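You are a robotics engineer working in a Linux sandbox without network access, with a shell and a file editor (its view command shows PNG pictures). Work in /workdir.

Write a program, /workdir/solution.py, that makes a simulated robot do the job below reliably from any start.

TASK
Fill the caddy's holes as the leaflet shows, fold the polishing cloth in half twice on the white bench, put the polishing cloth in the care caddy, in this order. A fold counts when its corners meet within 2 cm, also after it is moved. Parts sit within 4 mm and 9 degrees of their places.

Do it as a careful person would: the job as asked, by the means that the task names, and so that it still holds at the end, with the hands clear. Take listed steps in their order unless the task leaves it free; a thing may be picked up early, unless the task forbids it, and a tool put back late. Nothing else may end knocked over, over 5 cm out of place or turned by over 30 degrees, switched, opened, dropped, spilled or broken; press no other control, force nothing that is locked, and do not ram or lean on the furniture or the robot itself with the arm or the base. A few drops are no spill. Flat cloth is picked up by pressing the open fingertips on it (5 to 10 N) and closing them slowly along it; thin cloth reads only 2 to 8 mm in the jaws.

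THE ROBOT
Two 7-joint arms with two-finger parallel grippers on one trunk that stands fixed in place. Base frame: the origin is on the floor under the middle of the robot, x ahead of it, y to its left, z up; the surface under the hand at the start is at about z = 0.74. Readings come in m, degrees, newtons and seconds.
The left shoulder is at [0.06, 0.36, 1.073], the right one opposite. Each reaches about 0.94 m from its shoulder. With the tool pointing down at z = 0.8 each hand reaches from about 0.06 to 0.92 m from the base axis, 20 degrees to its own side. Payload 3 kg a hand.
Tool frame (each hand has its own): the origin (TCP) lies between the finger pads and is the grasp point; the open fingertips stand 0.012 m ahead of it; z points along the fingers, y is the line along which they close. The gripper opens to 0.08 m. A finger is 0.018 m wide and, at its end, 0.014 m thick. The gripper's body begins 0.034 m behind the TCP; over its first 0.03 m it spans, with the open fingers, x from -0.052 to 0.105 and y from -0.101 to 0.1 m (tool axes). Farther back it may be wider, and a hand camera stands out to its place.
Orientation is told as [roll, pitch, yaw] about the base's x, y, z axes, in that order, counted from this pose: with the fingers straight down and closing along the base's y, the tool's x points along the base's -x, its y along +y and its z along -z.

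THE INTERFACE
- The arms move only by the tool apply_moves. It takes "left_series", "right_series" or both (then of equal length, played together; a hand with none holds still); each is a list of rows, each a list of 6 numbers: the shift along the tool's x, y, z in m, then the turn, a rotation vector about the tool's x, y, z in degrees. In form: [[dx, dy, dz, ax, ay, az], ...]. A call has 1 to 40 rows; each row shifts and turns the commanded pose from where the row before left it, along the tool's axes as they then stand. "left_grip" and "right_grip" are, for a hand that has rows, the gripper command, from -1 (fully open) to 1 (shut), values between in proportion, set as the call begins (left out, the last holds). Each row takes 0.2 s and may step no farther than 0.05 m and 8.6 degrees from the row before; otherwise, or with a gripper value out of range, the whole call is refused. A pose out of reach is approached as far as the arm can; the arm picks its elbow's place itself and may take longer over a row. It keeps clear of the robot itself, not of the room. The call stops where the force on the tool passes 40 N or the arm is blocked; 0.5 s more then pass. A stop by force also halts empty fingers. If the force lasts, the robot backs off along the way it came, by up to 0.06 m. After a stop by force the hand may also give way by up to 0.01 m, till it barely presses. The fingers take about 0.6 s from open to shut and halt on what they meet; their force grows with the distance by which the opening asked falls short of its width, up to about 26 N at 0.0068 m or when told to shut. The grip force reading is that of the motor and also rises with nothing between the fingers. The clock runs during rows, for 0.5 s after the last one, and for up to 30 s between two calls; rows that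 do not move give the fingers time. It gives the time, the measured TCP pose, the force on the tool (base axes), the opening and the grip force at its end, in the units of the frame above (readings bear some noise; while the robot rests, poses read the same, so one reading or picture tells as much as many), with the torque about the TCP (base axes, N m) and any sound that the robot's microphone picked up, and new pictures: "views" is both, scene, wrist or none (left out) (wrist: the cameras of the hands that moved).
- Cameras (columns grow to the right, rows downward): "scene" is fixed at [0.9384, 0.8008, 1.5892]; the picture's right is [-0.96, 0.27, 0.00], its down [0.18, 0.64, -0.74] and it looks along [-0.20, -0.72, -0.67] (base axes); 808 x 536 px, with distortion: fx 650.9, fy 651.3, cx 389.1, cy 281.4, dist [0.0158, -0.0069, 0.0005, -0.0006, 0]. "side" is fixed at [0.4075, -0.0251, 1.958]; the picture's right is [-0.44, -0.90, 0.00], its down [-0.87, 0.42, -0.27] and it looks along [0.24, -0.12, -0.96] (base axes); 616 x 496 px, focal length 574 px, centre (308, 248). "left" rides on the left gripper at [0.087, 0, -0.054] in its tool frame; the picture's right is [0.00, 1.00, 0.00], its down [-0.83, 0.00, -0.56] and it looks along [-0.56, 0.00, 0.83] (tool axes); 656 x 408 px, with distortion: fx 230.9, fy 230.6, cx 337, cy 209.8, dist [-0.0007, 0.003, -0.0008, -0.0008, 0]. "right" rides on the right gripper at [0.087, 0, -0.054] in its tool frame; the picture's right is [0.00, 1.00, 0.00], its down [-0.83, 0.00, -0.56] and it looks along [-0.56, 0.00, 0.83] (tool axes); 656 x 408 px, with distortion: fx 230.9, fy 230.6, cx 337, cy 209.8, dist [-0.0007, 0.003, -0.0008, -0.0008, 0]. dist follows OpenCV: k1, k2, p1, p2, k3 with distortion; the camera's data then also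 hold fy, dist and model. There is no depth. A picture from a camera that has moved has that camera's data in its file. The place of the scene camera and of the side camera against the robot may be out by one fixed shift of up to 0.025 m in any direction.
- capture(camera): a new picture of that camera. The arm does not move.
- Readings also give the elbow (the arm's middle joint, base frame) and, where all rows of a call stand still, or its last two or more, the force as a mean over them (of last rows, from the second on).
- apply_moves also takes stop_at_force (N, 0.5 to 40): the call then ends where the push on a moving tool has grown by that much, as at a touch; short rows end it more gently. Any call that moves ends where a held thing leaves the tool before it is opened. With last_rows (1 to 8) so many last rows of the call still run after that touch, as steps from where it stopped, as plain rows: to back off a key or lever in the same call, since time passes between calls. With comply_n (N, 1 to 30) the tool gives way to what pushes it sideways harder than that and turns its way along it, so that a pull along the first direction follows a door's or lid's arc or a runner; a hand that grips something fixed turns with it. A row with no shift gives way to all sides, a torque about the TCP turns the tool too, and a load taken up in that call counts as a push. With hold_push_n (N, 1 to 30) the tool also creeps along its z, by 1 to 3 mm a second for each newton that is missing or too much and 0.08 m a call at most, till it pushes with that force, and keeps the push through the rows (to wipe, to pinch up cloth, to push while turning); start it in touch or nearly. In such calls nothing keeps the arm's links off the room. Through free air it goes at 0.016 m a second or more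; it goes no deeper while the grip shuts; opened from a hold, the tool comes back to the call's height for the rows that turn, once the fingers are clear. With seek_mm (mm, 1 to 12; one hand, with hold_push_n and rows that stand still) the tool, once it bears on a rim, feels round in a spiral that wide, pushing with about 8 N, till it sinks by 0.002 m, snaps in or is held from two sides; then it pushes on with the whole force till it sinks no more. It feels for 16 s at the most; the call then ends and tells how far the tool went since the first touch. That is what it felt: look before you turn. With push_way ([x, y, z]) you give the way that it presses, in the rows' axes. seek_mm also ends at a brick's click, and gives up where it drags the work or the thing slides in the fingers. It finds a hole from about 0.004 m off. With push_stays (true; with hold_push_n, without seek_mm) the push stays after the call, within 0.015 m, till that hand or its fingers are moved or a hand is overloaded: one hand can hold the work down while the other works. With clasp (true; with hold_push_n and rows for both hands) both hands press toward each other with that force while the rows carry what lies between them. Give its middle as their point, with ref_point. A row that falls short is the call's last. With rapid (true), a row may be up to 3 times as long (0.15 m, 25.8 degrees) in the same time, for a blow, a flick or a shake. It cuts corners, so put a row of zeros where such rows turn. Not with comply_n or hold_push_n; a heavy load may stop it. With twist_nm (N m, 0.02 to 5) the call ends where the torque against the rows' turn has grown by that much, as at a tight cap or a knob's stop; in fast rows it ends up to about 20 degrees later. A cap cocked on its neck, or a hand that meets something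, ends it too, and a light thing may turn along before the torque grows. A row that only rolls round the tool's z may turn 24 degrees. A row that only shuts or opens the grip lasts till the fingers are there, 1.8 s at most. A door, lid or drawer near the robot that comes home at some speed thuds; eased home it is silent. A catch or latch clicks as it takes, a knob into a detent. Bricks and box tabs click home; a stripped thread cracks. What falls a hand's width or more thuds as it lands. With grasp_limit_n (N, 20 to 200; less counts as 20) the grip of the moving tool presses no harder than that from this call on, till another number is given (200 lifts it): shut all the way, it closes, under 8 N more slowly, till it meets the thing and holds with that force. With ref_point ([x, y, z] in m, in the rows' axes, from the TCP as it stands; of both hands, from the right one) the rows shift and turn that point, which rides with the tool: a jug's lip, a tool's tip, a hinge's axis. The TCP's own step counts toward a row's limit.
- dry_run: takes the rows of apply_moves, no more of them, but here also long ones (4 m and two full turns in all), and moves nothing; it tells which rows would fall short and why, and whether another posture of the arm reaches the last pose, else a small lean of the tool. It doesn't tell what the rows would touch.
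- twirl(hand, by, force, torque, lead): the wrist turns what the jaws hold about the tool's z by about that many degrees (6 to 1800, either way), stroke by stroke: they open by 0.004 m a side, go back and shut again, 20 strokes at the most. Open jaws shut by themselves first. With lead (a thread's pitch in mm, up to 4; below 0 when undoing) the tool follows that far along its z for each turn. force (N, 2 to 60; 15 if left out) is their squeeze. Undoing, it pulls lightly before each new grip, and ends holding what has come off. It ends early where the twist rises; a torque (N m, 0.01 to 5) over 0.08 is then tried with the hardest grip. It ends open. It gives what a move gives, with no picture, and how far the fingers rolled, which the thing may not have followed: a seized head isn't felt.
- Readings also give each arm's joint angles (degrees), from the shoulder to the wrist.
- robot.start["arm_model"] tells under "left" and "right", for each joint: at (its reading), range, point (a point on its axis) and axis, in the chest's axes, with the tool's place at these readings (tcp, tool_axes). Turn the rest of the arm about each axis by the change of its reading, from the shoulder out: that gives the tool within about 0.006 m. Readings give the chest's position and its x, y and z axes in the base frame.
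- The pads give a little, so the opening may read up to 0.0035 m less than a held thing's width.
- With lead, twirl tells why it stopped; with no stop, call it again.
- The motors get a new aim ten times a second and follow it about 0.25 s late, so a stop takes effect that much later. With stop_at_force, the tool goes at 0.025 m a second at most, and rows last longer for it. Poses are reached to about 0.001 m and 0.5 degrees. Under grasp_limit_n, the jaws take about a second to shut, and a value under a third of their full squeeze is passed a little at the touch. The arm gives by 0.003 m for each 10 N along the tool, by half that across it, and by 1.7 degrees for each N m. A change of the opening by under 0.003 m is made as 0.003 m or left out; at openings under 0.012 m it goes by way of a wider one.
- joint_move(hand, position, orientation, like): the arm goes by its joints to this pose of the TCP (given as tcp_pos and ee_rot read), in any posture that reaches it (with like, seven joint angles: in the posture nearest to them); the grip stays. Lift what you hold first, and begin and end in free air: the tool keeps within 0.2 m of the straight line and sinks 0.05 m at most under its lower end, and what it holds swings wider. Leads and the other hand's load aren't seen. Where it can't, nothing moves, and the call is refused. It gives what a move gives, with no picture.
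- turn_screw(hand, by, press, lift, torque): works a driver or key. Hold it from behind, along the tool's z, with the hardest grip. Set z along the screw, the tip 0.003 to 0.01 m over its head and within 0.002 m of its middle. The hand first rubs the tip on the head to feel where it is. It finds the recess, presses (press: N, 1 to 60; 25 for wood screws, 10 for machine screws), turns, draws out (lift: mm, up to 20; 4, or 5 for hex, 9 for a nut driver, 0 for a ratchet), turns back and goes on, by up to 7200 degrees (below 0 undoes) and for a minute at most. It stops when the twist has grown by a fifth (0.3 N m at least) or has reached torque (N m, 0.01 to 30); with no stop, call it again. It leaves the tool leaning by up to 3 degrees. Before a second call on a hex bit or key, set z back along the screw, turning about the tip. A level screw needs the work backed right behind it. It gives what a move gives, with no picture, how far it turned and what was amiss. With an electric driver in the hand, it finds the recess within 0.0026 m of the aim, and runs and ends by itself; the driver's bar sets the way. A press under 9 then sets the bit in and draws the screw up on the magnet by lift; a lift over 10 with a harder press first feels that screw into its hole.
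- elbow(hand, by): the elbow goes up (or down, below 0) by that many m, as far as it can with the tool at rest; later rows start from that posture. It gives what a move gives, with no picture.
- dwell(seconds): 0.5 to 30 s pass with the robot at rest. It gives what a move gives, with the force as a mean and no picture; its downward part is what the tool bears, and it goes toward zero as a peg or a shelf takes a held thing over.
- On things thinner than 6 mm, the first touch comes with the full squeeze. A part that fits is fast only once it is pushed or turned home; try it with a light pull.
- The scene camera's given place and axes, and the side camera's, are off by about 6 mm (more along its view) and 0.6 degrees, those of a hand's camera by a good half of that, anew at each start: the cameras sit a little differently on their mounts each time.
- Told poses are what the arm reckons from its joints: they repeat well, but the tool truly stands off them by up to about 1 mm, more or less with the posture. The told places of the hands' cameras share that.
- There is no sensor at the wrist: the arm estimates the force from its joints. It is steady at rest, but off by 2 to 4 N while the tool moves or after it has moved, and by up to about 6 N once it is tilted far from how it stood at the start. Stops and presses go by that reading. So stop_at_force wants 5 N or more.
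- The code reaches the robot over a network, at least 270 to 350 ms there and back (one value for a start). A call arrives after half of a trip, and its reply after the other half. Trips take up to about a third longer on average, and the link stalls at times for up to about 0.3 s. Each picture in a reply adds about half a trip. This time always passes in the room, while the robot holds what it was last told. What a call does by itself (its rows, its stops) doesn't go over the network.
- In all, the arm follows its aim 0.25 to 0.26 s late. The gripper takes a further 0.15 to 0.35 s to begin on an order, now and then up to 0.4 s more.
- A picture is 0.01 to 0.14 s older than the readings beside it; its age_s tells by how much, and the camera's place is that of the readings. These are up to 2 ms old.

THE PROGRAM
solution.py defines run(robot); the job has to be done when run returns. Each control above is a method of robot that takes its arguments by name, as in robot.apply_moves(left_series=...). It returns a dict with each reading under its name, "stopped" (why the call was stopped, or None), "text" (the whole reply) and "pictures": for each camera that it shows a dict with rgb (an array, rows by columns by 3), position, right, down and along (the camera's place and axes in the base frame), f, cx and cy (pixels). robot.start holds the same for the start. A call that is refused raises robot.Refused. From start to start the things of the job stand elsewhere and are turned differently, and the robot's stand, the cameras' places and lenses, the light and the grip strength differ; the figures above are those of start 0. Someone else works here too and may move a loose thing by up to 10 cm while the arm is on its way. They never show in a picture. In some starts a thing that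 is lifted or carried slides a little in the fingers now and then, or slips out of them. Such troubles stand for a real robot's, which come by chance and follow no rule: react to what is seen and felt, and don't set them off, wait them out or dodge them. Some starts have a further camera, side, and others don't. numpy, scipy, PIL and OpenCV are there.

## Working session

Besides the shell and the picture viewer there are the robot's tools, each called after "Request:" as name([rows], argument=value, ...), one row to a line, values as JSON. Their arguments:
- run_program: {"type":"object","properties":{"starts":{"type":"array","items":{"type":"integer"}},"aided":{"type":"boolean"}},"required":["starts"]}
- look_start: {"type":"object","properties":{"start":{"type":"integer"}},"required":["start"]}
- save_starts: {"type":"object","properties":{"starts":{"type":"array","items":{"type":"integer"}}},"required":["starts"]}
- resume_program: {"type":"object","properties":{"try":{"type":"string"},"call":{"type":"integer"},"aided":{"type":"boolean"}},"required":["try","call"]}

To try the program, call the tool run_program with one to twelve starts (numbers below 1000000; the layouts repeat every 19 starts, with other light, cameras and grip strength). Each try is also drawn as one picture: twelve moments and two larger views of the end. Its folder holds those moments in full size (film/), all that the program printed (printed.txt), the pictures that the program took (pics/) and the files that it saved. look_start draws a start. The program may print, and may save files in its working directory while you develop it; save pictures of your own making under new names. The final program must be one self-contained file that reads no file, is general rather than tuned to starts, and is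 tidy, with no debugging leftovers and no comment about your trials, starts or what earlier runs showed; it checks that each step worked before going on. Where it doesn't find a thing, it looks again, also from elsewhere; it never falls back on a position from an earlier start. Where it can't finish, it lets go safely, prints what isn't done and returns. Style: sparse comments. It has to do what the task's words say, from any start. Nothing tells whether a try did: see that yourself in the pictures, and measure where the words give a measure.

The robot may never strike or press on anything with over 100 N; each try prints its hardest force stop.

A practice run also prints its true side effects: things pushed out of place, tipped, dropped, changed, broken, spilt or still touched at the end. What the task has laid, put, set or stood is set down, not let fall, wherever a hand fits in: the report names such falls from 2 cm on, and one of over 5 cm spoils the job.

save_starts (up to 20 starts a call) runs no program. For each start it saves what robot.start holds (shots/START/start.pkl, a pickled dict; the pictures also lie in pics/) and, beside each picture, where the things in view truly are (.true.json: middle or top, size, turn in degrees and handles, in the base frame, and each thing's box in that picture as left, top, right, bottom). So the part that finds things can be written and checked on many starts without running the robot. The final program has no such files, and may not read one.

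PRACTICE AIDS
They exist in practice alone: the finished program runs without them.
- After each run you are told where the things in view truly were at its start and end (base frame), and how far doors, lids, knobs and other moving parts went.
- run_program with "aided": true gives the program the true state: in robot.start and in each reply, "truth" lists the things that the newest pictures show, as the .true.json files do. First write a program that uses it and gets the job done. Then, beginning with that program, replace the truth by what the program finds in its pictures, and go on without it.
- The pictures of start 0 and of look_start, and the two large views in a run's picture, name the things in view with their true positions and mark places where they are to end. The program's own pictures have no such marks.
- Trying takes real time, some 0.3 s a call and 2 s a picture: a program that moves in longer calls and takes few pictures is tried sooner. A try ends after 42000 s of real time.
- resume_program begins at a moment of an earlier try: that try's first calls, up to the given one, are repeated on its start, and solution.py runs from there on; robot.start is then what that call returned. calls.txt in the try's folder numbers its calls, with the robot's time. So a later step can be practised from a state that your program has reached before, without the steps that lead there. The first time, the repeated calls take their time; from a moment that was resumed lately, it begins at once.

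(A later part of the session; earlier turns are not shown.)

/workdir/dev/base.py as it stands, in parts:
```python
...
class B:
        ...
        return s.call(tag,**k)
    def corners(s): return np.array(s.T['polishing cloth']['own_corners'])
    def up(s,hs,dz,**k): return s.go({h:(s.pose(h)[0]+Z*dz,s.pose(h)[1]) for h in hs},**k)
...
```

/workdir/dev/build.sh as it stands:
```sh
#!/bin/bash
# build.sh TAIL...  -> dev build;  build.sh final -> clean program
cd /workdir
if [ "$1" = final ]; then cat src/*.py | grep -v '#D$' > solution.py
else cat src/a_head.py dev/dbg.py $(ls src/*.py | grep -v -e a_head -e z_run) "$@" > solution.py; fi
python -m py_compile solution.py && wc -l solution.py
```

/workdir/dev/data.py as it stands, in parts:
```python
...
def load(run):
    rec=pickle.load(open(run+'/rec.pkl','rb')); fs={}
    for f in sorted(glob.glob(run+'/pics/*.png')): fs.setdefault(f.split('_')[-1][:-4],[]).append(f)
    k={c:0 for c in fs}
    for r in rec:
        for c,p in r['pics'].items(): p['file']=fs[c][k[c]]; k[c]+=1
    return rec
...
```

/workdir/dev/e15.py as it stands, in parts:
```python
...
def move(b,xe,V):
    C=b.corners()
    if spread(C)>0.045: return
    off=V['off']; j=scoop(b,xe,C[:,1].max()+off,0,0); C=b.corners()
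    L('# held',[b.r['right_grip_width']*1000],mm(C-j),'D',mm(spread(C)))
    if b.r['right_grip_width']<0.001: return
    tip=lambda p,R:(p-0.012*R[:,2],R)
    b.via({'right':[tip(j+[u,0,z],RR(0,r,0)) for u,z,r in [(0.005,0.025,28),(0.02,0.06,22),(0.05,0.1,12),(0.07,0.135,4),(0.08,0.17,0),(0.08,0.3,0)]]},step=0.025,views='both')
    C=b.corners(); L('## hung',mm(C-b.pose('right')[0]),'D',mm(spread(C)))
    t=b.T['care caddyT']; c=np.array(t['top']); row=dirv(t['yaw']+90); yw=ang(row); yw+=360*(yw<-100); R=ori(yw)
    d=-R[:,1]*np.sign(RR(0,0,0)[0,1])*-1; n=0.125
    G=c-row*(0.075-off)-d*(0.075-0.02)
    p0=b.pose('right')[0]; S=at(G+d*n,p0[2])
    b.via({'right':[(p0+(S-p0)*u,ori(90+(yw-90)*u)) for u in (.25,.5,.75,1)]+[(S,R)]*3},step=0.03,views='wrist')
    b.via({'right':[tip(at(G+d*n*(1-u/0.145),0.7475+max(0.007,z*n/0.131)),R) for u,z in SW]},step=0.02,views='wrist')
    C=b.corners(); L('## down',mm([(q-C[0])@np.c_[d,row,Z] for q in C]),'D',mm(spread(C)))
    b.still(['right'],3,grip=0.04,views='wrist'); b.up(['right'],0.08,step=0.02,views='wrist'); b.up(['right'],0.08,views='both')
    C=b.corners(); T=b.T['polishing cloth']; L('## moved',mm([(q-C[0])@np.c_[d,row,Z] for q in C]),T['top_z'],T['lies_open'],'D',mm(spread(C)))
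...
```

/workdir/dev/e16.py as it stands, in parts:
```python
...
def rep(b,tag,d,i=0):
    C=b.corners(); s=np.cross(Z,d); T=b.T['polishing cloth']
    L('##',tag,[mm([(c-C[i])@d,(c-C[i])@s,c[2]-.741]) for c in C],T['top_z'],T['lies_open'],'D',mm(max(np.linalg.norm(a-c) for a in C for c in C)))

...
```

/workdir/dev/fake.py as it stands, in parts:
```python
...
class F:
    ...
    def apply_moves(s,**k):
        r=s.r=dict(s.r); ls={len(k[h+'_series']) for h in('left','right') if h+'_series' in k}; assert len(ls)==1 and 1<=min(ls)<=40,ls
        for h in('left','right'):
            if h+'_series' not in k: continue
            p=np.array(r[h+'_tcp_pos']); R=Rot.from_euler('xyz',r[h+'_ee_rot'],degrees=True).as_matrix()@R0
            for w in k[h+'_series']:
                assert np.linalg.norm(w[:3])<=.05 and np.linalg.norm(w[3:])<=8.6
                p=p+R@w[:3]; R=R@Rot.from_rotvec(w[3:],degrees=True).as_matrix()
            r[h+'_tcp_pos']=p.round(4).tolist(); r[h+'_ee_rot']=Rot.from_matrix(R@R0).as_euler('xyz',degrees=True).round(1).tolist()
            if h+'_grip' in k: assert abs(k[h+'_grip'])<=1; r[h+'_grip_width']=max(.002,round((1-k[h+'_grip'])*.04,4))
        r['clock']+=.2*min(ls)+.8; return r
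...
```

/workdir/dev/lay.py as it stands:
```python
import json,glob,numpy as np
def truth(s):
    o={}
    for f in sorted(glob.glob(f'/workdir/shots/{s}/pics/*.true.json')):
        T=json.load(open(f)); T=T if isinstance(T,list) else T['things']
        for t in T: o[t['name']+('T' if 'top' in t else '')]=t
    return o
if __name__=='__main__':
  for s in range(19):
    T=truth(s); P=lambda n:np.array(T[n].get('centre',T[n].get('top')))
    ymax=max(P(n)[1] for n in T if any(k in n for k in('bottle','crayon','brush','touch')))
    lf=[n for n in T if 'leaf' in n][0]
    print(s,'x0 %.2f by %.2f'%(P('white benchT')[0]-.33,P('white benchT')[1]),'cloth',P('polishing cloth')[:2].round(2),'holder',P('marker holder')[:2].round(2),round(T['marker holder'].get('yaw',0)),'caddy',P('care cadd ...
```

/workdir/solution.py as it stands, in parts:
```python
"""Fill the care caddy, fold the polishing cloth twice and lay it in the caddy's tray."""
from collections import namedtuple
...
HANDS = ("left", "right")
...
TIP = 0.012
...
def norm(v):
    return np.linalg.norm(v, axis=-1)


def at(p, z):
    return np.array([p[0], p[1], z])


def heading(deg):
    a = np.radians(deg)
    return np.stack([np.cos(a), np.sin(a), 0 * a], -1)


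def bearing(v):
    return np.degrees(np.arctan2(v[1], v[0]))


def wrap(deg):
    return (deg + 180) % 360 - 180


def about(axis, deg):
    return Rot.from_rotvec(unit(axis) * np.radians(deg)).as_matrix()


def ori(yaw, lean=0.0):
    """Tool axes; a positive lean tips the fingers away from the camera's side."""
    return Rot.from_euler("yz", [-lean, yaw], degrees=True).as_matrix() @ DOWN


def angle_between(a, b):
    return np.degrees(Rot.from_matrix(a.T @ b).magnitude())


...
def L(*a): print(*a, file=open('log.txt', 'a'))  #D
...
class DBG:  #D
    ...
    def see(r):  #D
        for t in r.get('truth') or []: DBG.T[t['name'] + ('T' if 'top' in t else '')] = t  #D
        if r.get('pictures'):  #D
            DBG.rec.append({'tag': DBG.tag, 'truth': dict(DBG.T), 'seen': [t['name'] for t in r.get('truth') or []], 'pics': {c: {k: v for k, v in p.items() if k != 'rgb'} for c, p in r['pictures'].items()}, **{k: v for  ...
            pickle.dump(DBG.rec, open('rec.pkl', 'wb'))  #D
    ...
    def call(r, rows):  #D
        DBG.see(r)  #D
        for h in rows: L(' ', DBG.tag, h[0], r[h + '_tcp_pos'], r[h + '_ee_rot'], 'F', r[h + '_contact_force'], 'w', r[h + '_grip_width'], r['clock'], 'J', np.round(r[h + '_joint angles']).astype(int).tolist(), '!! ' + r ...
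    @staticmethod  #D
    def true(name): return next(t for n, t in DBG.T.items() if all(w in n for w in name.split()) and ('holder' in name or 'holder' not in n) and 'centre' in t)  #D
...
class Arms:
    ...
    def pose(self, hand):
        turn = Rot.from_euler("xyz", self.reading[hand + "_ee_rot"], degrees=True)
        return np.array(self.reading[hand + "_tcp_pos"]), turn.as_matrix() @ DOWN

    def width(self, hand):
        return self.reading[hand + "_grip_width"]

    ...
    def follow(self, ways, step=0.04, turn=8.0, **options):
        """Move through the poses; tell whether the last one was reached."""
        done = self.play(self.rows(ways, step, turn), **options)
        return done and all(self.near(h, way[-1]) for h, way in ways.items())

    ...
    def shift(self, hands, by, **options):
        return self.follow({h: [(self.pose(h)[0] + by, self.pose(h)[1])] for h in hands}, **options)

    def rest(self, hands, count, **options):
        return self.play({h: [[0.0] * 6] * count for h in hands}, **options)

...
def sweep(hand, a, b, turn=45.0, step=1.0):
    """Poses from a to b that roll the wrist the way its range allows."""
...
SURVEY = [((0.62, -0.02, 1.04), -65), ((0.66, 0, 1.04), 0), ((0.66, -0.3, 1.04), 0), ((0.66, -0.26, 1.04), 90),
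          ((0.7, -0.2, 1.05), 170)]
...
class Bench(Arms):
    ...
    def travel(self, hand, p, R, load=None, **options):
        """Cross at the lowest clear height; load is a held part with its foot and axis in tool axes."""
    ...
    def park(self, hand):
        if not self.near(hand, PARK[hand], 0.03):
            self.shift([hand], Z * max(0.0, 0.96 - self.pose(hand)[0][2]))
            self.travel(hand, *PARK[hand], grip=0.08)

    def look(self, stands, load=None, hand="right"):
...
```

```bash
cd /workdir; sed -n '/^def fold2/,$p' dev/e14.py; for d in runs/016_*; do echo $d $(grep -h '^{' $d/log.txt | tr -d "' "); grep -h -e '^##' -e '^!!' $d/log.txt | grep -v over | cut -c1-150 | sed 's/, /,/g'; done | head -100
```

```text
def fold2(b,xe,al,far,V):
    near,end=([1,2],[0,3]) if far=='left' else ([0,3],[1,2])
    C=b.corners(); L('## fold1 over',mm(xe-C[near,0]),mm(C[near,2]-.741),mm(C[near,1]))
    d,s=dirv(al),dirv(al+90); E0=at(d*(C[end].mean(0)@d-0.303)+s*max(C[near]@s),0); rho=30; LN=4; W=0.08
    RL=about(-d,LN)@ori(al-90)
    def RR(r): return about(s,-r)@about(d,LN)@ori(al+90)
    def T(u,z,w):
        R=RR(rho); p=E0+s*0.010; p=p+d*(xe+u-p[0])/d[0]; n=R[:,1]*np.sign(R[:,1]@d)
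        return {'right':(at(p,0.7415+z)+n*w/2-0.012*R[:,2],R)}
    cl=E0+s*0.128+d*V['pin']
    b.go({'left':(at(cl+s*0.04,0.88),RL),**T(-0.05,0.1,W)},grip={'left':0.04,'right':W},views='wrist')
    seq(b,[T(-0.045,0.03,W),T(-0.03,-0.005,W),T(-0.02,-0.025,W)],step=0.015,tag='low',views='wrist')
    seq(b,[T(-0.007,-0.024,W),T(-0.006,0.001,W)],step=0.005,views='wrist',tag='scoop')
    for w in (0.062,0.044,0.026): seq(b,[T(-0.006,0.001,w)],step=0.004,grip=w,tag='part')
    b.still(['right'],1,grip=0.013,views='wrist'); b.still(['right'],3,grip=0,views='wrist',tag='shut')
    C=b.corners(); ins={'right':(T(-0.006,0,0)['right'][0]+0.012*RR(rho)[:,2]-E0)@d,'left':V['pin']+0.02}
    b.pinch({'left':(cl,RL)},{'left':0.04},3,7)
    L('# held',[round(b.r[h+'_grip_width']*1000,1) for h in H],mm(ins['right']),mm(b.corners()[near,2]-.741))
    if min(b.r[h+'_grip_width'] for h in H)<0.0006: return
    def P(E,z,th,r):
        t=d*np.cos(np.radians(th))+Z*np.sin(np.radians(th)); o={}
        for h,R,off,low in (('left',RL,0.128,0.012),('right',RR(r),0.010,0.007)):
            p=at(E,0.7415+z)+s*off-t*ins[h]; p[2]=max(p[2],0.7415+low); o[h]=(p-0.012*R[:,2],R)
        return o
    seq(b,[P(E0+d*u,z,th,r) for u,z,th,r in [(0.003,0.03,155,rho),(0.01,0.07,135,22),(0.02,0.115,120,12),(0.04,0.15,108,4),(0.07,0.16,97,0)]],step=0.02,views='both',tag='lift')
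    C=b.corners(); rep(b,'fold2 up',d); E=at(C[end].mean(0),0); L('## fold2 far',mm([(E-E0)@d,(E-E0)@s]))
    way=[(-0.125,0.145,80),(-0.09,0.125,65),(-0.065,0.105,55),(-0.042,0.08,42),(-0.024,0.055,28),(-0.011,0.03,15),(-0.003,0.014,5),(0,0.007,0)]
    seq(b,[P(E+d*u,z,th,V['land']*k/7) for k,(u,z,th) in enumerate(way)],step=0.02,views='wrist',tag='arc'); rep(b,'fold2 laid',d,end[0])
    if V['sw']:
        seq(b,[P(E+d*0.012,0.007,0,V['land'])],step=0.004,grip=0.024); seq(b,[P(E+d*0.05,0.007,0,V['land'])],step=0.01,views='wrist')
    else: b.still(H,3,grip=0.045,views='wrist')
    b.up(H,0.08,step=0.02,views='wrist'); b.up(H,0.08,views='both')
    rep(b,'fold2',d,end[0]); return True
def move(b,al,V):
    C=b.corners(); d,s=dirv(al),dirv(al+90); T=V['T']
    if max(np.linalg.norm(a-c) for a in C for c in C)>0.045: return
    b.go({'left':(np.array([0.5,0.55,1.0]),ori(-45))})
    c=at(C.mean(0),0)-d*0.146+s*0.072+d*(T/2-V['out']); R=ori(al+90)
    b.go({'right':(at(c,0.86),R)},grip=T,views='wrist')
    b.pinch({'right':(c,R)},{'right':T},3,6); L('# held',[b.r['right_grip_width']*1000]); rep(b,'moved pinch',d)
    n=0.146-(T-V['out'])+0.008
    b.via({'right':[(at(c+d*u*n,ZT+z*n),R) for u,z in [(0.02,0.15),(0.15,0.4),(0.4,0.7),(0.7,0.95),(1,1.1),(1,1.5)]]},step=0.02,views='both'); rep(b,'moved hung',d)
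    G=c+d*n
    b.via({'right':[(at(G-d*u*n/0.131,ZT+max(0.008,z*n/0.131)),R) for u,z in SW]},step=0.02,views='wrist')
    b.still(['right'],3,grip=0.05); b.up(['right'],0.08,step=0.02,views='wrist'); b.up(['right'],0.06,views='both'); rep(b,'moved',d)
D=dict(al=-15,v=.018,far='right',pin=.017,sw=0,land=0,T=.06,out=.008)
VAR=[{},dict(v=.024,sw=1,T=.07),dict(far='left',pin=.024,land=-15,out=.003),dict(al=-28,v=.021,sw=1,pin=.024,T=.05),dict(v=.014,land=-15,sw=1,T=.079,out=.012),dict(al=-10,v=.02,pin=.02,T=.06,out=0)]
def run(robot):
    b=B(robot); V={**D,**VAR[startno()//19%6]}; L(V)
    try:
        xe=b.T['white benchT']['top'][0]-0.36; A=np.array([xe-V['v'],b.T['marker holder']['centre'][1]+0.155-0.25*np.sin(np.radians(V['al'])),0])
        if fold1(b,A,V['al'],V['far']) and fold2(b,xe,V['al'],V['far'],V): move(b,V['al'],V)
    except Exception:
        import traceback; L('!! crash',traceback.format_exc())
runs/016_start1 {al:-15,v:0.018,far:right,pin:0.017,sw:0,land:0,T:0.06,out:0.008}
## fold1 [[0,0,-1],[303,-17,0],[309,-5,0],[7,-6,-3]] 0.756 0.52 D 309
!! short  None
!! short lift stopped in row 3 (right hand): the arm was blocked; the commanded pose is now the measured one
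## fold2 up [[0,0,40],[277,-32,0],[291,-17,0],[5,-7,31]] 0.781 0.49 D 295
## fold2 far [287,-25]
!! short arc None
## fold2 laid [[-272,32,44],[0,0,0],[15,15,0],[-267,25,34]] 0.785 0.48 D 291
!! short  None
## fold2 [[-294,38,-18],[0,0,0],[15,15,0],[-283,28,-16]] 0.755 0.51 D 310
runs/016_start101 {al:-10,v:0.02,far:right,pin:0.02,sw:0,land:0,T:0.06,out:0}
## fold1 [[0,0,-11],[299,-5,1],[301,2,0],[0,12,-9]] 0.759 0.51 D 302
## fold2 up [[0,0,167],[184,-16,1],[187,-8,0],[-1,13,161]] 0.908 0.34 D 251
## fold2 far [257,-23]
## fold2 laid [[-12,-9,31],[0,0,0],[4,9,-1],[-13,3,25]] 0.772 0.25 D 40
!! short  None
## fold2 [[22,-8,0],[0,0,0],[2,10,0],[12,4,4]] 0.781 0.26 D 26
## moved pinch [[0,0,0],[-19,10,0],[-15,19,0],[-14,11,5]] 0.773 0.23 D 24
## moved hung [[0,0,14],[-12,7,19],[-32,19,8],[1,4,37]] 0.908 0.09 D 46
## moved [[0,0,0],[-9,16,0],[-18,24,0],[-5,13,5]] 0.766 0.27 D 30
runs/016_start20 {al:-15,v:0.024,far:right,pin:0.017,sw:1,land:0,T:0.07,out:0.008}
## fold1 [[0,0,-11],[300,-2,1],[301,4,0],[0,7,-10]] 0.755 0.52 D 301
!! short  None
runs/016_start25 {al:-15,v:0.024,far:right,pin:0.017,sw:1,land:0,T:0.07,out:0.008}
## fold1 [[0,0,-16],[298,-1,1],[298,6,0],[0,16,-17]] 0.757 0.53 D 299
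## fold2 up [[0,0,164],[182,-5,1],[185,3,0],[-4,18,158]] 0.905 0.35 D 247
## fold2 far [260,-15]
## fold2 laid [[-12,-15,31],[0,0,6],[2,7,0],[-15,1,26]] 0.772 0.24 D 40
## fold2 [[20,-7,0],[0,0,0],[0,8,0],[14,8,4]] 0.757 0.28 D 26
## moved pinch [[0,0,0],[-20,6,0],[-19,13,0],[-11,15,5]] 0.773 0.22 D 23
## moved hung [[0,0,27],[-9,3,47],[-12,12,28],[1,17,39]] 0.91 0.08 D 22
## moved [[0,0,0],[-23,1,0],[-7,10,0],[-7,19,6]] 0.777 0.23 D 25
runs/016_start39 {al:-15,v:0.018,far:left,pin:0.024,sw:0,land:-15,T:0.06,out:0.003}
## fold1 [[0,0,0],[-303,-1,-7],[-305,-5,-6],[-11,0,2]] 0.756 0.53 D 305
## fold2 up [[0,0,0],[-191,11,159],[-191,8,165],[-12,0,2]] 0.906 0.35 D 252
## fold2 far [255,-8]
## fold2 laid [[0,0,-1],[-16,2,18],[-14,-2,23],[-11,0,0]] 0.769 0.25 D 28
## fold2 [[0,0,0],[-3,4,6],[16,5,0],[-11,0,0]] 0.771 0.28 D 28
## moved pinch [[0,0,0],[-13,3,6],[15,6,0],[-11,0,0]] 0.774 0.24 D 29
## moved hung [[0,0,27],[11,3,56],[12,15,22],[6,1,49]] 0.915 0.09 D 36
## moved [[0,0,0],[-19,-1,7],[15,14,0],[-16,0,2]] 0.773 0.26 D 38
runs/016_start44 {al:-15,v:0.018,far:left,pin:0.024,sw:0,land:-15,T:0.06,out:0.003}
## fold1 [[0,0,0],[-302,-1,-6],[-306,-5,-5],[-9,0,1]] 0.755 0.53 D 306
## fold2 up [[0,0,0],[-188,17,160],[-187,14,168],[-10,2,2]] 0.909 0.35 D 252
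## fold2 far [253,-12]
## fold2 laid [[0,0,0],[-14,1,18],[-12,-1,24],[-9,3,0]] 0.766 0.26 D 27
!! short  None
## fold2 [[0,0,0],[-3,5,9],[12,7,0],[-9,3,1]] 0.774 0.27 D 22
## moved pinch [[0,0,0],[-8,12,8],[12,5,0],[-10,3,1]] 0.776 0.23 D 23
## moved hung [[0,0,26],[16,-6,60],[21,7,22],[10,-3,48]] 0.913 0.08 D 40
## moved [[0,0,0],[-15,5,7],[13,10,0],[-15,2,1]] 0.773 0.26 D 29
runs/016_start58 {al:-28,v:0.021,far:right,pin:0.024,sw:1,land:0,T:0.05,out:0.008}
## fold1 [[0,0,-3],[302,-12,1],[306,-3,0],[4,-3,-5]] 0.756 0.52 D 306
!! short lift None
## fold2 up [[0,0,45],[280,-11,0],[288,1,0],[4,-3,37]] 0.789 0.47 D 292
## fold2 far [287,-5]
!! short arc None
## fold2 laid [[-245,11,70],[0,0,0],[9,11,0],[-241,9,62]] 0.813 0.42 D 263
!! crash Traceback (most recent call last):
runs/016_start6 {al:-15,v:0.018,far:right,pin:0.017,sw:0,land:0,T:0.06,out:0.008}
## fold1 [[0,0,-4],[302,-10,0],[306,1,0],[4,-1,-5]] 0.758 0.51 D 306
## fold2 up [[0,0,169],[186,-25,0],[194,-10,0],[1,-2,160]] 0.91 0.34 D 258
## fold2 far [262,-16]
## fold2 laid [[-11,7,30],[0,0,0],[6,13,-1],[-11,6,21]] 0.771 0.26 D 36
## fold2 [[23,14,0],[0,0,0],[7,13,0],[7,14,5]] 0.763 0.27 D 27
## moved pinch [[0,0,1],[-15,-12,0],[-9,1,0],[-20,3,5]] 0.773 0.22 D 21
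## moved hung [[0,0,32],[-9,-1,15],[-9,7,7],[20,2,54]] 0.922 0.08 D 56
## moved [[0,0,0],[-11,2,0],[-14,11,0],[-13,2,6]] 0.781 0.24 D 18
runs/016_start63 {al:-28,v:0.021,far:right,pin:0.024,sw:1,land:0,T:0.05,out:0.008}
## fold1 [[0,0,-7],[302,-4,0],[303,18,0],[2,26,-1]] 0.761 0.52 D 303
runs/016_start77 {al:-15,v:0.014,far:right,pin:0.017,sw:1,land:-15,T:0.079,out:0.012}
## fold1 [[0,0,-2],[303,1,1],[303,8,0],[2,8,-2]] 0.755 0.52 D 303
## fold2 up [[0,0,157],[200,12,1],[197,18,0],[-37,122,33]] 0.898 0.36 D 263
## fold2 far [268,8]
## fold2 laid [[-4,-6,8],[0,0,1],[-2,6,-1],[-118,133,13]] 0.775 0.26 D 180
## fold2 [[7,3,3],[0,0,0],[-2,8,0],[-113,139,10]] 0.77 0.27 D 181
runs/016_start82 {al:-15,v:0.014,far:right,pin:0.017,sw:1,land:-15,T:0.079,out:0.012}
## fold1 [[0,0,-6],[302,2,1],[301,8,0],[-1,15,-4]] 0.758 0.52 D 303
## fold2 up [[0,0,168],[187,-3,1],[187,4,0],[-2,15,164]] 0.909 0.34 D 252
## fold2 far [260,-12]
## fold2 laid [[-5,-16,20],[0,0,0],[-2,6,-1],[-7,-2,18]] 0.769 0.25 D 30
## fold2 [[20,-17,3],[0,0,0],[-1,6,0],[19,-2,8]] 0.764 0.29 D 31
## moved pinch [[0,0,3],[-22,15,0],[-22,21,0],[-12,15,7]] 0.776 0.21 D 31
## moved hung [[0,0,20],[-12,14,32],[-24,23,28],[-2,9,35]] 0.9 0.08 D 34
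## moved [[0,0,2],[-37,12,0],[-48,15,0],[-10,13,5]] 0.774 0.25 D 50
runs/016_start96 {al:-10,v:0.02,far:right,pin:0.02,sw:0,land:0,T:0.06,out:0}
## fold1 [[0,0,-11],[301,-6,0],[307,8,0],[7,6,-9]] 0.757 0.51 D 308
## fold2 up [[0,0,167],[182,-14,0],[189,0,0],[-1,5,156]] 0.908 0.33 D 252
## fold2 far [258,-11]
## fold2 laid [[-21,-5,32],[0,0,-1],[5,13,-1],[-21,1,22]] 0.778 0.24 D 45
## fold2 [[45,39,0],[0,0,0],[5,12,0],[16,36,6]] 0.776 0.29 D 60
```

```bash
cd /workdir; for f in e10 e11 e12 e13; do echo "== $f"; grep -n -A3 "def fold1" dev/$f.py | cut -c1-230; grep -n "^VAR\|^D=" dev/$f.py | cut -c1-260; done; for r in 011 012 013 014; do echo == $r; for d in runs/${r}_*; do echo ${d##*start} $(grep -h -m1 '^# held' $d/log.txt | tr -d ' ') $(grep -h -m1 '^## fold1' $d/log.txt | tr -d ' '); done; done | cut -c1-130; python -c "
import pickle; M=pickle.load(open('shots/0/start.pkl','rb'))['arm_model']; print(M['left']['range'])"
```

```text
== e10
1:VAR={0:dict(m='Z',G=.04,a=1,t=2.5),1:dict(m='Z',G=.05,a=1,t=2.5),2:dict(m='Z',G=.032,a=1,t=5),3:dict(m='O',G=.032,a=1,t=2.5),4:dict(m='O',G=.04,a=0,t=4),5:dict(m='O',G=.05,a=1,t=5)}
== e11
7:def fold1(b,bias=0.0035,W=0.04,p1=22):
8-    C=b.corners(); x0=b.T['white benchT']['top'][0]-0.33; yc=C[:,1].mean()+0.03
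9-    d=unit(at(C[3]+C[2]-C[0]-C[1],0)); phi=ang(d)+90; d1=dirv(p1-90); cs=np.array([x0+0.195,yc,0]); G=cs-d1*0.072
10-    c=C.mean(0)-d*bias
14:VAR={0:dict(io=-6,l=8,W=.04,ic=13,T=.045),1:dict(io=-6,l=8,W=.06,ic=13,T=.06),2:dict(io=-6,l=15,W=.04,ic=13,T=.045),3:dict(io=-2,l=4,W=.04,ic=13,T=.06),4:dict(io=-10,l=12,W=.05,ic=13,T=.035),5:dict(io=-6,l=8,W=.04,ic=22,T=.078)}
== e12
7:def fold1(b,v,yc,bias=0.0035,W=0.04,p1=0):
8-    C=b.corners(); xe=b.T['white benchT']['top'][0]-0.36
9-    d=unit(at(C[3]+C[2]-C[0]-C[1],0)); phi=ang(d)+90; d1=dirv(p1+90); cs=np.array([xe-v+0.151,yc,0]); G=cs-d1*0.072
10-    c=C.mean(0)+d*bias
28:VAR={0:dict(v=.013,rho=30,W=.055,sw=0,T=.06),1:dict(v=.013,rho=30,W=.055,sw=1,T=.06),2:dict(v=.018,rho=30,W=.055,sw=0,T=.05),3:dict(v=.013,rho=40,W=.05,sw=1,T=.078),4:dict(v=.018,rho=40,W=.05,sw=0,T=.07),5:dict(v=.009,rho=25,W=.065,sw=1,T=.06)}
== e13
== 011
1 #held[2.0,2.0][[490,377,741],[459,75,741],[724,43,741],[752,344,741]] ##fold1[[0,0,0],[-2,303,0],[-5,307,1],[-1,7,1]]{'centre':[
101 #held[1.9,1.9][[492,246,741],[505,-57,741],[771,-51,741],[761,251,741]] ##fold1[[0,0,0],[-3,303,0],[-7,307,1],[-4,6,1]]{'centr
20 #held[4.2,2.2][[495,379,741],[458,78,741],[722,41,741],[757,341,741]] ##fold1[[0,0,0],[-196,157,0],[-195,179,0],[-259,-113,0]]{
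25 #held[1.9,1.9][[492,246,741],[505,-57,741],[771,-50,741],[756,252,741]] ##fold1[[0,0,0],[-4,303,0],[-7,309,1],[-1,7,1]]{'centre
39 #held[1.8,1.8][[490,377,741],[459,75,741],[724,43,741],[753,345,741]] ##fold1[[0,0,0],[-1,302,0],[-6,308,1],[0,5,1]]{'centre':[
44 #held[1.7,1.9][[502,250,741],[505,-53,741],[772,-50,741],[758,252,741]] ##fold1[[0,0,0],[7,302,0],[3,304,1],[6,3,1]]{'centre':[
58 #held[2.0,1.9][[490,377,741],[458,75,741],[724,43,741],[752,344,741]] ##fold1[[0,0,0],[-1,304,0],[-4,309,1],[0,8,1]]{'centre':[
6 #held[1.9,2.0][[492,246,741],[504,-56,741],[771,-50,741],[758,252,741]] ##fold1[[0,0,0],[-1,304,0],[-5,308,1],[0,5,1]]{'centre':
63 #held[1.8,2.1][[493,246,741],[504,-56,741],[771,-52,741],[762,251,741]] ##fold1[[0,0,0],[-3,303,0],[-6,309,1],[-5,6,0]]{'centre
77 #held[2.2,2.0][[490,376,741],[460,75,741],[724,43,741],[752,344,741]] ##fold1[[0,0,0],[-1,302,0],[-5,308,1],[0,6,1]]{'centre':[
82 #held[2.1,2.0][[492,246,741],[505,-57,741],[772,-50,741],[756,252,741]] ##fold1[[0,0,0],[-1,302,0],[-4,307,1],[-1,7,1]]{'centre
96 #held[2.1,1.8][[490,377,741],[459,75,741],[724,44,741],[752,345,741]] ##fold1[[0,0,0],[5,303,0],[0,304,1],[1,3,1]]{'centre':[0.
== 012
1 #held[2.0,2.0][[491,377,741],[459,76,741],[724,43,741],[753,344,741]] ##fold1[[0,0,0],[1,304,0],[-2,306,1],[-1,4,1]]{'centre':[0
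101 #held[2.3,2.7][[544,251,741],[519,-48,741],[752,-48,741],[732,253,741]] ##fold1[[0,0,0],[-23,301,0],[-23,303,1],[-2,4,1]]{'cen
20 #held[2.2,1.9][[491,377,741],[458,76,741],[720,43,741],[751,344,741]] ##fold1[[0,0,0],[-1,302,0],[-4,308,1],[-1,7,1]]{'centre':
25 #held[3.2,3.8][[528,250,741],[522,-52,741],[754,-48,741],[734,253,741]] ##fold1[[0,0,0],[-19,302,0],[-21,302,1],[4,3,2]]{'centr
39 #held[1.8,1.8][[490,377,741],[459,75,741],[723,44,741],[749,345,741]] ##fold1[[0,0,0],[0,303,0],[-5,308,1],[0,5,1]]{'centre':[0
44 #held[4.3,2.9][[529,251,741],[521,-52,741],[751,-49,741],[736,253,741]] ##fold1[[0,0,0],[4,300,0],[-2,294,0],[22,-7,0]]{'centre
58 #held[2.0,1.9][[490,377,741],[459,75,741],[724,43,741],[752,345,741]] ##fold1[[0,0,0],[-3,303,0],[-5,308,1],[0,9,1]]{'centre':[
6 #held[3.6,2.9][[563,255,741],[520,-42,741],[753,-48,741],[734,254,741]] ##fold1[[0,0,0],[-20,303,0],[-23,305,1],[-2,4,1]]{'centr
63 #held[3.6,2.6][[501,242,741],[522,-60,741],[750,-50,741],[736,252,741]] ##fold1[[0,0,0],[42,300,0],[32,277,0],[57,-23,0]]{'cent
77 #held[2.2,2.0][[491,377,741],[458,76,741],[724,43,741],[752,344,741]] ##fold1[[0,0,0],[-2,303,0],[-5,308,1],[0,6,1]]{'centre':[
82 #held[4.5,2.9][[528,251,741],[521,-52,741],[752,-50,741],[735,252,741]] ##fold1[[0,0,0],[5,301,0],[0,296,1],[20,-6,0]]{'centre'
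96 #held[2.1,2.1][[507,385,741],[458,86,741],[721,42,741],[756,342,741]] ##fold1[[0,0,0],[-9,303,0],[-14,313,1],[-14,13,1]]{'centr
== 013
1 #held[2.0,2.0][[491,378,741],[456,77,741],[719,43,741],[749,344,741]] ##fold1[[0,0,0],[-4,-301,0],[25,-317,0],[4,-17,0]]{'centre
101 #held[1.9,1.9][[491,246,741],[502,-57,741],[765,-52,741],[753,250,741]] ##fold1[[0,0,0],[-2,-302,0],[23,-317,0],[4,-14,0]]{'ce
20 #held[2.2,1.9][[492,377,741],[457,76,741],[718,41,741],[751,342,741]] ##fold1[[0,0,0],[-5,-303,0],[5,-310,0],[6,-8,0]]{'centre'
25 #held[2.2,6.5][[491,245,741],[504,-58,741],[771,-50,741],[752,252,741]] ##fold1[[0,0,0],[3,-303,1],[5,-310,0],[9,-7,0]]{'centre
39 #held[1.8,8.4][[488,377,741],[455,75,741],[711,41,741],[752,341,741]] ##fold1[[0,0,0],[0,-303,0],[25,-317,0],[14,-14,0]]{'centr
44 #held[1.9,1.9][[493,246,741],[504,-57,741],[770,-50,741],[752,252,741]] ##fold1[[0,0,0],[0,-303,1],[4,-308,0],[8,-7,0]]{'centre
58 #held[2.0,1.9][[490,377,741],[456,76,741],[719,43,741],[749,344,741]] ##fold1[[0,0,0],[-5,-303,0],[5,-308,0],[7,-8,0]]{'centre'
6 #held[1.9,2.0][[493,246,741],[503,-56,741],[769,-50,741],[753,252,741]] ##fold1[[0,0,0],[2,-303,1],[7,-308,0],[8,-7,0]]{'centre'
63 #held[2.1,2.1][[492,246,741],[503,-57,741],[768,-50,741],[753,252,741]] ##fold1[[0,0,0],[21,-303,0],[50,-315,0],[4,-16,0]]{'cen
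77 #held[2.2,7.5][[489,377,741],[456,76,741],[723,44,741],[748,346,741]] ##fold1[[0,0,0],[2,-303,1],[3,-310,0],[9,-7,0]]{'centre':
82 #held[2.0,2.0][[492,245,741],[504,-57,741],[767,-51,741],[756,251,741]] ##fold1[[0,0,0],[0,-303,0],[28,-314,0],[13,-13,0]]{'cen
96 #held[2.3,1.8][[491,377,741],[456,76,741],[719,43,741],[748,344,741]] ##fold1[[0,0,0],[-5,-303,0],[7,-311,0],[6,-10,0]]{'centre
== 014
1 #held[2.0,2.0][[491,377,741],[459,76,741],[723,42,741],[757,343,741]] ##fold1[[0,0,0],[3,302,-6],[-1,303,-5],[-1,3,1]]{'centre':
101 #held[1.9,1.9][[491,246,741],[505,-57,741],[771,-51,741],[759,252,741]] ##fold1[[0,0,0],[-1,303,-2],[-4,307,-2],[-2,5,0]]{'cen
20 #held[1.9,1.9][[492,377,741],[459,76,741],[723,42,741],[755,343,741]] ##fold1[[0,0,0],[-4,301,-8],[-6,306,-8],[-5,8,1]]{'centre
25 #held[1.9,1.9][[492,246,741],[505,-57,741],[771,-51,741],[760,251,741]] ##fold1[[0,0,0],[-1,301,-9],[-4,305,-10],[-3,8,0]]{'cen
39 #held[2.4,1.8][[490,377,741],[459,75,741],[724,44,741],[749,345,741]] ##fold1[[0,0,0],[3,297,-16],[-2,301,-18],[1,6,1]]{'centre
44 #held[1.7,2.4][[492,246,741],[505,-57,741],[772,-51,741],[758,252,741]] ##fold1[[0,0,0],[-28,300,-7],[-30,314,-17],[-34,19,0]]{
58 #held[2.0,1.9][[490,377,741],[460,75,741],[723,43,741],[752,344,741]] ##fold1[[0,0,0],[-2,301,-8],[-5,306,-8],[0,7,1]]{'centre'
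6 #held[1.9,2.0][[492,246,741],[504,-56,741],[771,-50,741],[758,252,741]] ##fold1[[0,0,0],[1,302,-6],[-6,306,-5],[1,5,1]]{'centre'
63 #held[1.8,2.1][[493,246,741],[504,-56,741],[771,-52,741],[762,251,741]] ##fold1[[0,0,0],[-2,302,-5],[-6,307,-4],[-5,5,0]]{'cent
77 #held[2.0,2.0][[493,377,741],[459,76,741],[723,42,741],[755,343,741]] ##fold1[[0,0,0],[-24,300,-1],[-27,315,-5],[-28,14,0]]{'ce
82 #held[2.1,2.0][[492,246,741],[505,-57,741],[772,-50,741],[756,252,741]] ##fold1[[0,0,0],[2,300,-11],[-2,305,-12],[0,7,1]]{'cent
96 #held[1.8,1.8][[490,377,741],[460,75,741],[722,43,741],[751,344,741]] ##fold1[[0,0,0],[-1,302,-3],[-5,308,-4],[1,8,1]]{'centre'
[[-164.0, 164.0], [-99.0, 99.0], [-164.0, 164.0], [6.0, 174.0], [-164.0, 164.0], [-33.0, 179.0], [-209.0, 119.0]]
```

```bash
cd /workdir
cat > dev/e17.py <<'EOF'


ZT = 0.7535; FLAT = 0.7415; H = list(HANDS)
SW = [(0, 0.135), (0.02, 0.118), (0.045, 0.098), (0.07, 0.075), (0.095, 0.05), (0.118, 0.026), (0.135, 0.012), (0.145, 0.008)]
def mi(v): return str(np.round(np.asarray(v) * 1000).astype(int).tolist()).replace(' ', '')
def corners(): return np.array(DBG.T['polishing cloth']['own_corners'])
def spread(C): return max(norm(a - c) for a in C for c in C)
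def rep(tag, al, i=0):
    C = corners(); T = DBG.T['polishing cloth']; L('##', tag, mi((C - at(C[i], .741)) @ about(Z, al)), T['top_z'], T['lies_open'], 'D', mi(spread(C)))
def pair(c, phi, half): return {'left': (c + heading(phi) * half, ori(phi - 180)), 'right': (c - heading(phi) * half, ori(phi))}
def tip(p, R): return p - TIP * R[:, 2], R
def rolled(hand, al, rho, ln): return about(heading(al + 90), -rho) @ ori(al + (90 if hand == 'right' else -90), ln)
class E(Filler):
    def seq(s, P, tag, **k):
        DBG.tag = tag; ok = s.follow({h: [p[h] for p in P] for h in P[0]}, **k)
        if not ok: L('!! short', tag, (s.reading['stopped'] or '')[:70], [mi(s.pose(h)[0] - P[-1][h][0]) for h in P[0]], [round(angle_between(s.pose(h)[1], P[-1][h][1])) for h in P[0]])
        return ok
    def pinch(s, goals, W=.04, F=7):
        hs = list(goals)
        s.seq([{h: (at(p, .8), R) for h, (p, R) in goals.items()}], 'over', grip=W); s.seq([{h: (at(p, .7545), R) for h, (p, R) in goals.items()}], 'down', step=.02)
        DBG.tag = 'pinch'; s.rest(hs, 3, hold_push_n=F)
        for f in (.7, .4): s.rest(hs, 1, grip=W * f, hold_push_n=F)
        s.rest(hs, 4, grip=0, hold_push_n=F, views='wrist'); L('# held', [round(s.width(h) * 1000, 1) for h in hs])
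        return all(s.width(h) > .0013 for h in hs)
    def peek(s, tag, c, yaw, z=.96):
        DBG.tag = tag; s.follow({'right': sweep('right', s.pose('right'), (at(c - heading(yaw) * .06, z), ori(yaw, -5)))[1:] + [(at(c - heading(yaw) * .06, z), ori(yaw, -5))] * 2}, grip=.08, views='wrist')
    def fold1(s, A, al, V):
        C = corners(); a, b = (C[0] + C[3]) / 2, (C[1] + C[2]) / 2; phi = bearing(a - b); c = (a + b) / 2 + heading(phi - 90) * V['bias']
        d, w = heading(al), heading(al - 90); P = pair(at(c, .92), phi, .14)
        s.park('left'); s.travel('right', *P['right'], grip=.04); s.travel('left', *P['left'], grip=.04)
        if not s.pinch(pair(c, phi, .131)): return
        G = A + d * .154 + w * (.134 - .145); c2 = G - w * .02
        P = [pair(at(c, ZT + z), phi, .131) for z in (.015, .04, .075, .11, .145, .16)]
        P += [pair(at(c + (c2 - c) * u, ZT + .16), phi + (al - phi) * u, .131) for u in np.linspace(0, 1, int(abs(al - phi) / 7) + 2)[1:]]
        s.seq(P + P[-1:] * 3, 'hoist', views='wrist'); s.seq([pair(at(G + w * u, ZT + z), al, .131) for u, z in SW], 'lay')
        s.rest(H, 3, grip=.05); s.shift(H, Z * .08, step=.02); s.shift(H, Z * .06)
        pl, pr = s.pose('left')[0], s.pose('right')[0]
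        s.seq([{'left': (pl + l, ori(al - 180 + t)), 'right': (pr + r, ori(al + t))} for l, r, t in (([0, .08, .02], [0, -.08, .02], 10), ([-.02, .2, .05], [.02, -.12, .04], 50), ([-.06, .28, .08], [.08, -.1, .06], 90))], 'apart')
        s.peek('strip', A + d * .15 + w * .07, al + 90); rep('fold1', al, 3); return True
    def scoop(s, hand, y, al, V, ln):
        R = rolled(hand, al, V['rho'], ln); n = R[:, 1] * np.sign(R[:, 1] @ heading(al)); W = .08; u0 = V['u']
        T = lambda u, z, w: {hand: tip(np.array([s.edge + u0 + u, y + (u0 + u) * np.tan(np.radians(al)), FLAT + z]) + n * w / 2, R)}
        DBG.tag = 'to scoop'; goal = T(-.04, .1, W)[hand]; s.seq([{hand: g} for g in sweep(hand, s.pose(hand), goal)[1:]], 'to scoop', grip=W)
        s.seq([T(-.04, .03, W), T(-.03, -.005, W), T(-.018, -.026, W)], 'low', step=.015, views='wrist')
        s.seq([T(-.001, -.025, W), T(0, V['up'], W)], 'scoop', step=.005, views='wrist')
        for w in (.062, .044, .026): s.seq([T(0, V['up'], w)], 'part', step=.004, grip=w)
        s.rest([hand], 1, grip=.013); s.rest([hand], 3, grip=0, views='wrist')
        L('# scooped', round(s.width(hand) * 1000, 1), np.round(s.reading[hand + '_joint angles']).astype(int).tolist())
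        return s.pose(hand)[0] + TIP * R[:, 2]
    def fold2(s, al, V):
        C = corners(); d, l = heading(al), heading(al + 90); near, end = [1, 2], [0, 3]
        L('## over', mi(s.edge - C[near, 0]), mi(C[near, 2] - .741))
        E0 = at(d * (C[end].mean(0) @ d - .303) + l * (C[near].mean(0) @ l), 0); RP = ori(al + 90, 3)
        cl = E0 - l * V['lat'] + d * (V['pin'] - .007); p = E0 - l * .013
        s.seq([{'right': (at(cl - l * .02, .9), RP)}], 'wait', grip=V['W'])
        for k in range(2):
            if s.pinch({'right': (cl, RP)}, V['W']): break
            s.rest(['right'], 2, grip=V['W']); s.shift(['right'], Z * .03); cl = cl - l * .005 + d * .004
        else: return
        j = s.scoop('left', p[1] + (s.edge - p[0]) * d[1] / d[0], al, V, V['ln']); C = corners()
        ins = {'left': (j - E0) @ d, 'right': V['pin'] - .007 + V['W'] / 2}; L('## tips', mi((C[near] - j) @ about(Z, al)), mi(ins['left']))
        if s.width('left') < .0006: return
        def P(E, z, th, r):
            t = d * np.cos(np.radians(th)) + Z * np.sin(np.radians(th)); o = {}
            for h, R, off, low in (('right', RP, V['lat'] - .002, .012), ('left', rolled('left', al, r, V['ln']), .013, .007)):
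                p = at(E, FLAT + z) - l * off - t * ins[h]; p[2] = max(p[2], FLAT + low); o[h] = tip(p, R)
            return o
        s.seq([P(E0 + d * u, z, th, r * V['rho'] / 30) for u, z, th, r in [(.003, .03, 155, 30), (.01, .07, 135, 22), (.025, .11, 120, 12), (.05, .14, 108, 4), (.085, .15, 97, 0)]], 'lift', step=.02, views='wrist')
        rep('up', al, 3); E = at(corners()[end].mean(0), 0); L('## far', mi((E - E0) @ about(Z, al))); E = E - d * V['short']
        way = [(-.125, .14, 80), (-.09, .122, 65), (-.065, .102, 55), (-.042, .078, 42), (-.024, .054, 28), (-.011, .03, 15), (-.003, .014, 5), (0, .007, 0)]
        s.seq([P(E + d * u, z, th, V['land'] * k / 7) for k, (u, z, th) in enumerate(way)], 'arc', step=.02, views='wrist'); rep('laid', al, 3)
        if V['sw']: s.seq([P(E + d * .012, .007, 0, V['land'])], 'loose', step=.004, grip=.024); s.seq([P(E + d * .05, .007, 0, V['land'])], 'iron', step=.01)
        else: s.seq([P(E + d * .028, .007, 0, V['land'])], 'loose', step=.007, grip=.056)
        s.shift(H, Z * .08, step=.02); s.shift(H, Z * .06); s.park('left')
        s.peek('square', E - d * .06 - l * .06, al + 90, .93); rep('fold2', al, 3); return spread(corners()) < .045
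    def turn(s, al, V):
        c = at(corners().mean(0), 0); d, l = heading(al), heading(al + 90); a = V['diag']
        p = c - d * .045 - l * .045 + heading(al + 180 + a) * .047; yaw = al + 90 + a - 180 * (a > 20); turn = 90 + V['more'] - al
        goal = np.array([s.edge - V['v4'], s.ycorner, 0]); q = goal + about(Z, turn) @ (p - c)
        s.seq([{'right': g} for g in sweep('right', s.pose('right'), (at(p, .8), ori(yaw)))[1:]], 'over', grip=.08); s.seq([{'right': (at(p, .762), ori(yaw))}], 'down', step=.02)
        s.rest(['right'], 5, hold_push_n=V['F'], views='wrist'); rep('pressed', al, 3); z = s.pose('right')[0][2]; DBG.tag = 'turn'
        mid = p + (q - p) * .3
        s.follow({'right': [(at(mid, z), ori(yaw + turn))]}, step=.008, turn=4, hold_push_n=V['F'], views='wrist'); rep('turned', al + turn, 3)
        s.follow({'right': [(at(q, s.pose('right')[0][2]), ori(yaw + turn))]}, step=.008, turn=4, hold_push_n=V['F'])
        s.shift(['right'], Z * .08, step=.02); s.peek('edge', goal + [.06, -.06, 0], 90, .93); rep('dragged', al + turn, 3); L('## at', mi(corners().mean(0) - at(goal, .741))); return spread(corners()) < .045
    def move(s, V):
        off = V['off']; j = s.scoop('right', corners()[:, 1].mean() - off, 0, V, 0); L('## tips', mi(corners() - j))
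        if s.width('right') < .001: return
        s.seq([{'right': tip(j + [u, 0, z], rolled('right', 0, r, 0))} for u, z, r in [(.005, .025, 26), (.02, .06, 20), (.05, .1, 12), (.07, .135, 4), (.08, .17, 0), (.08, .3, 0)]], 'hang', step=.025, views='both'); rep('hung', 0, 3)
        t = DBG.T['care caddyT']; c = np.array(t['top']); yw = wrap(t['yaw'] + 90 - 45) + 45; row = heading(yw); R = ori(yw); d = -R[:, 1] * -1; n = .125
        G = c + row * (.075 - off - .005) - d * (.075 - .02)
        s.seq([{'right': g} for g in sweep('right', s.pose('right'), (at(G + d * n, 1.04), R))[1:]] + [{'right': (at(G + d * n, .95), R)}] * 3, 'carry', step=.03, views='wrist')
        s.seq([{'right': tip(at(G + d * n * (1 - u / .145), .7475 + max(.007, z * n / .131)), R)} for u, z in SW], 'tray', step=.02, views='wrist'); rep('down', yw, 3)
        s.rest(['right'], 3, grip=.04); s.shift(['right'], Z * .08, step=.02); s.peek('end', c, yw, .96); rep('moved', yw, 3); L('## centre', mi((np.array(DBG.T['polishing cloth']['centre']) - c) @ about(Z, yw)))
D = dict(al=18, v=.028, bias=.0015, pin=.026, lat=.130, W=.04, ln=6, rho=30, u=-.012, up=.003, short=.012, land=0, sw=1, diag=0, more=0, F=6, v4=.026, off=.04)
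VAR = [{}, dict(sw=0, diag=45, off=.025, rho=25), dict(al=22, pin=.03, lat=.135, land=-15, bias=.0005, more=10, F=9), dict(al=15, v=.025, W=.046, pin=.03, diag=45, sw=0, land=15, ln=3, off=.06), dict(bias=.0025, lat=.125, u=-.009, F=4, off=.03, v4=.03), dict(al=20, v=.032, rho=25, ln=10, diag=20, more=15, v4=.032, off=.03)]
def run(robot):
    try:
        no = int(os.getcwd().split('start')[-1]); V = {**D, **VAR[no // 19 % 6]}; L(VAR[no // 19 % 6]); s = E(robot); DBG.tag = 'start'; DBG.see(robot.start); DBG.tag = 'survey'
        s.look(SURVEY); s.edge = DBG.T['white benchT']['top'][0] - .35; hy = DBG.true('holder')['centre'][1]; s.ycorner = hy + .27
        s.peek('flat', corners().mean(0) - Y * .05, 90, 1.02); rep('flat', 0)
        if s.fold1(np.array([s.edge - V['v'] + .0035, hy + .29, 0]), V['al'], V) and s.fold2(V['al'], V) and s.turn(V['al'], V): s.move(V)
    except Exception: L('!! crash', traceback.format_exc())
EOF
dev/build.sh dev/e17.py
python - <<'EOF'
s=open('/workdir/dev/fake.py').read()
s=s.replace("r=s.r=dict(s.r); ls=","r=s.r=dict(s.r); r['stopped']=None; r['text']=''; r['pictures']={c:p for c,p in s.start['pictures'].items() if c in('left','right')} if k.get('views') else {}; ls=")
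open('/workdir/dev/fake.py','w').write(s)
EOF
sed 's/return spread(corners()) < .045/return True/' -i solution.py; python dev/fake.py 1 | cut -c1-160; dev/build.sh dev/e17.py
```

```text
1057 solution.py
{}
## flat [[0,0,0],[-29,-301,0],[273,-335,0],[301,-35,0]] 0.743 1.0 D 432
# held [2.0, 2.0]
## fold1 [[-275,126,0],[-396,-151,0],[-119,-277,0],[0,0,0]] 0.743 1.0 D 432
## over [-79,-381] [0,0]
# held [2.0]
# scooped 2.0 [10, 13, 5, 105, -1, 62, 16]
## tips [[109,76,-10],[386,-50,-10]] -64
## up [[-275,126,0],[-396,-151,0],[-119,-277,0],[0,0,0]] 0.743 1.0 D 432
## far [303,277,0]
## laid [[-275,126,0],[-396,-151,0],[-119,-277,0],[0,0,0]] 0.743 1.0 D 432
## fold2 [[-275,126,0],[-396,-151,0],[-119,-277,0],[0,0,0]] 0.743 1.0 D 432
## pressed [[-275,126,0],[-396,-151,0],[-119,-277,0],[0,0,0]] 0.743 1.0 D 432
## turned [[35,301,0],[-266,330,0],[-300,28,0],[0,0,0]] 0.743 1.0 D 432
## dragged [[35,301,0],[-266,330,0],[-300,28,0],[0,0,0]] 0.743 1.0 D 432
## at [270,35,0]
# scooped 2.0 [5, -8, 6, 137, 1, 51, 10]
## tips [[109,208,-10],[80,-93,-10],[382,-127,-10],[410,173,-10]]
## hung [[-301,35,0],[-330,-266,0],[-28,-300,0],[0,0,0]] 0.743 1.0 D 432
## down [[-302,19,0],[-316,-283,0],[-12,-301,0],[0,0,0]] 0.743 1.0 D 432
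## moved [[-302,19,0],[-316,-283,0],[-12,-301,0],[0,0,0]] 0.743 1.0 D 432
## centre [35,503,-6]

1057 solution.py
```

```bash
cd /workdir; sed -i 's/d = -R\[:, 1\] \* -1; n/d = -R[:, 1]; n/' dev/e17.py; dev/build.sh dev/e17.py
```

```text
1057 solution.py
```

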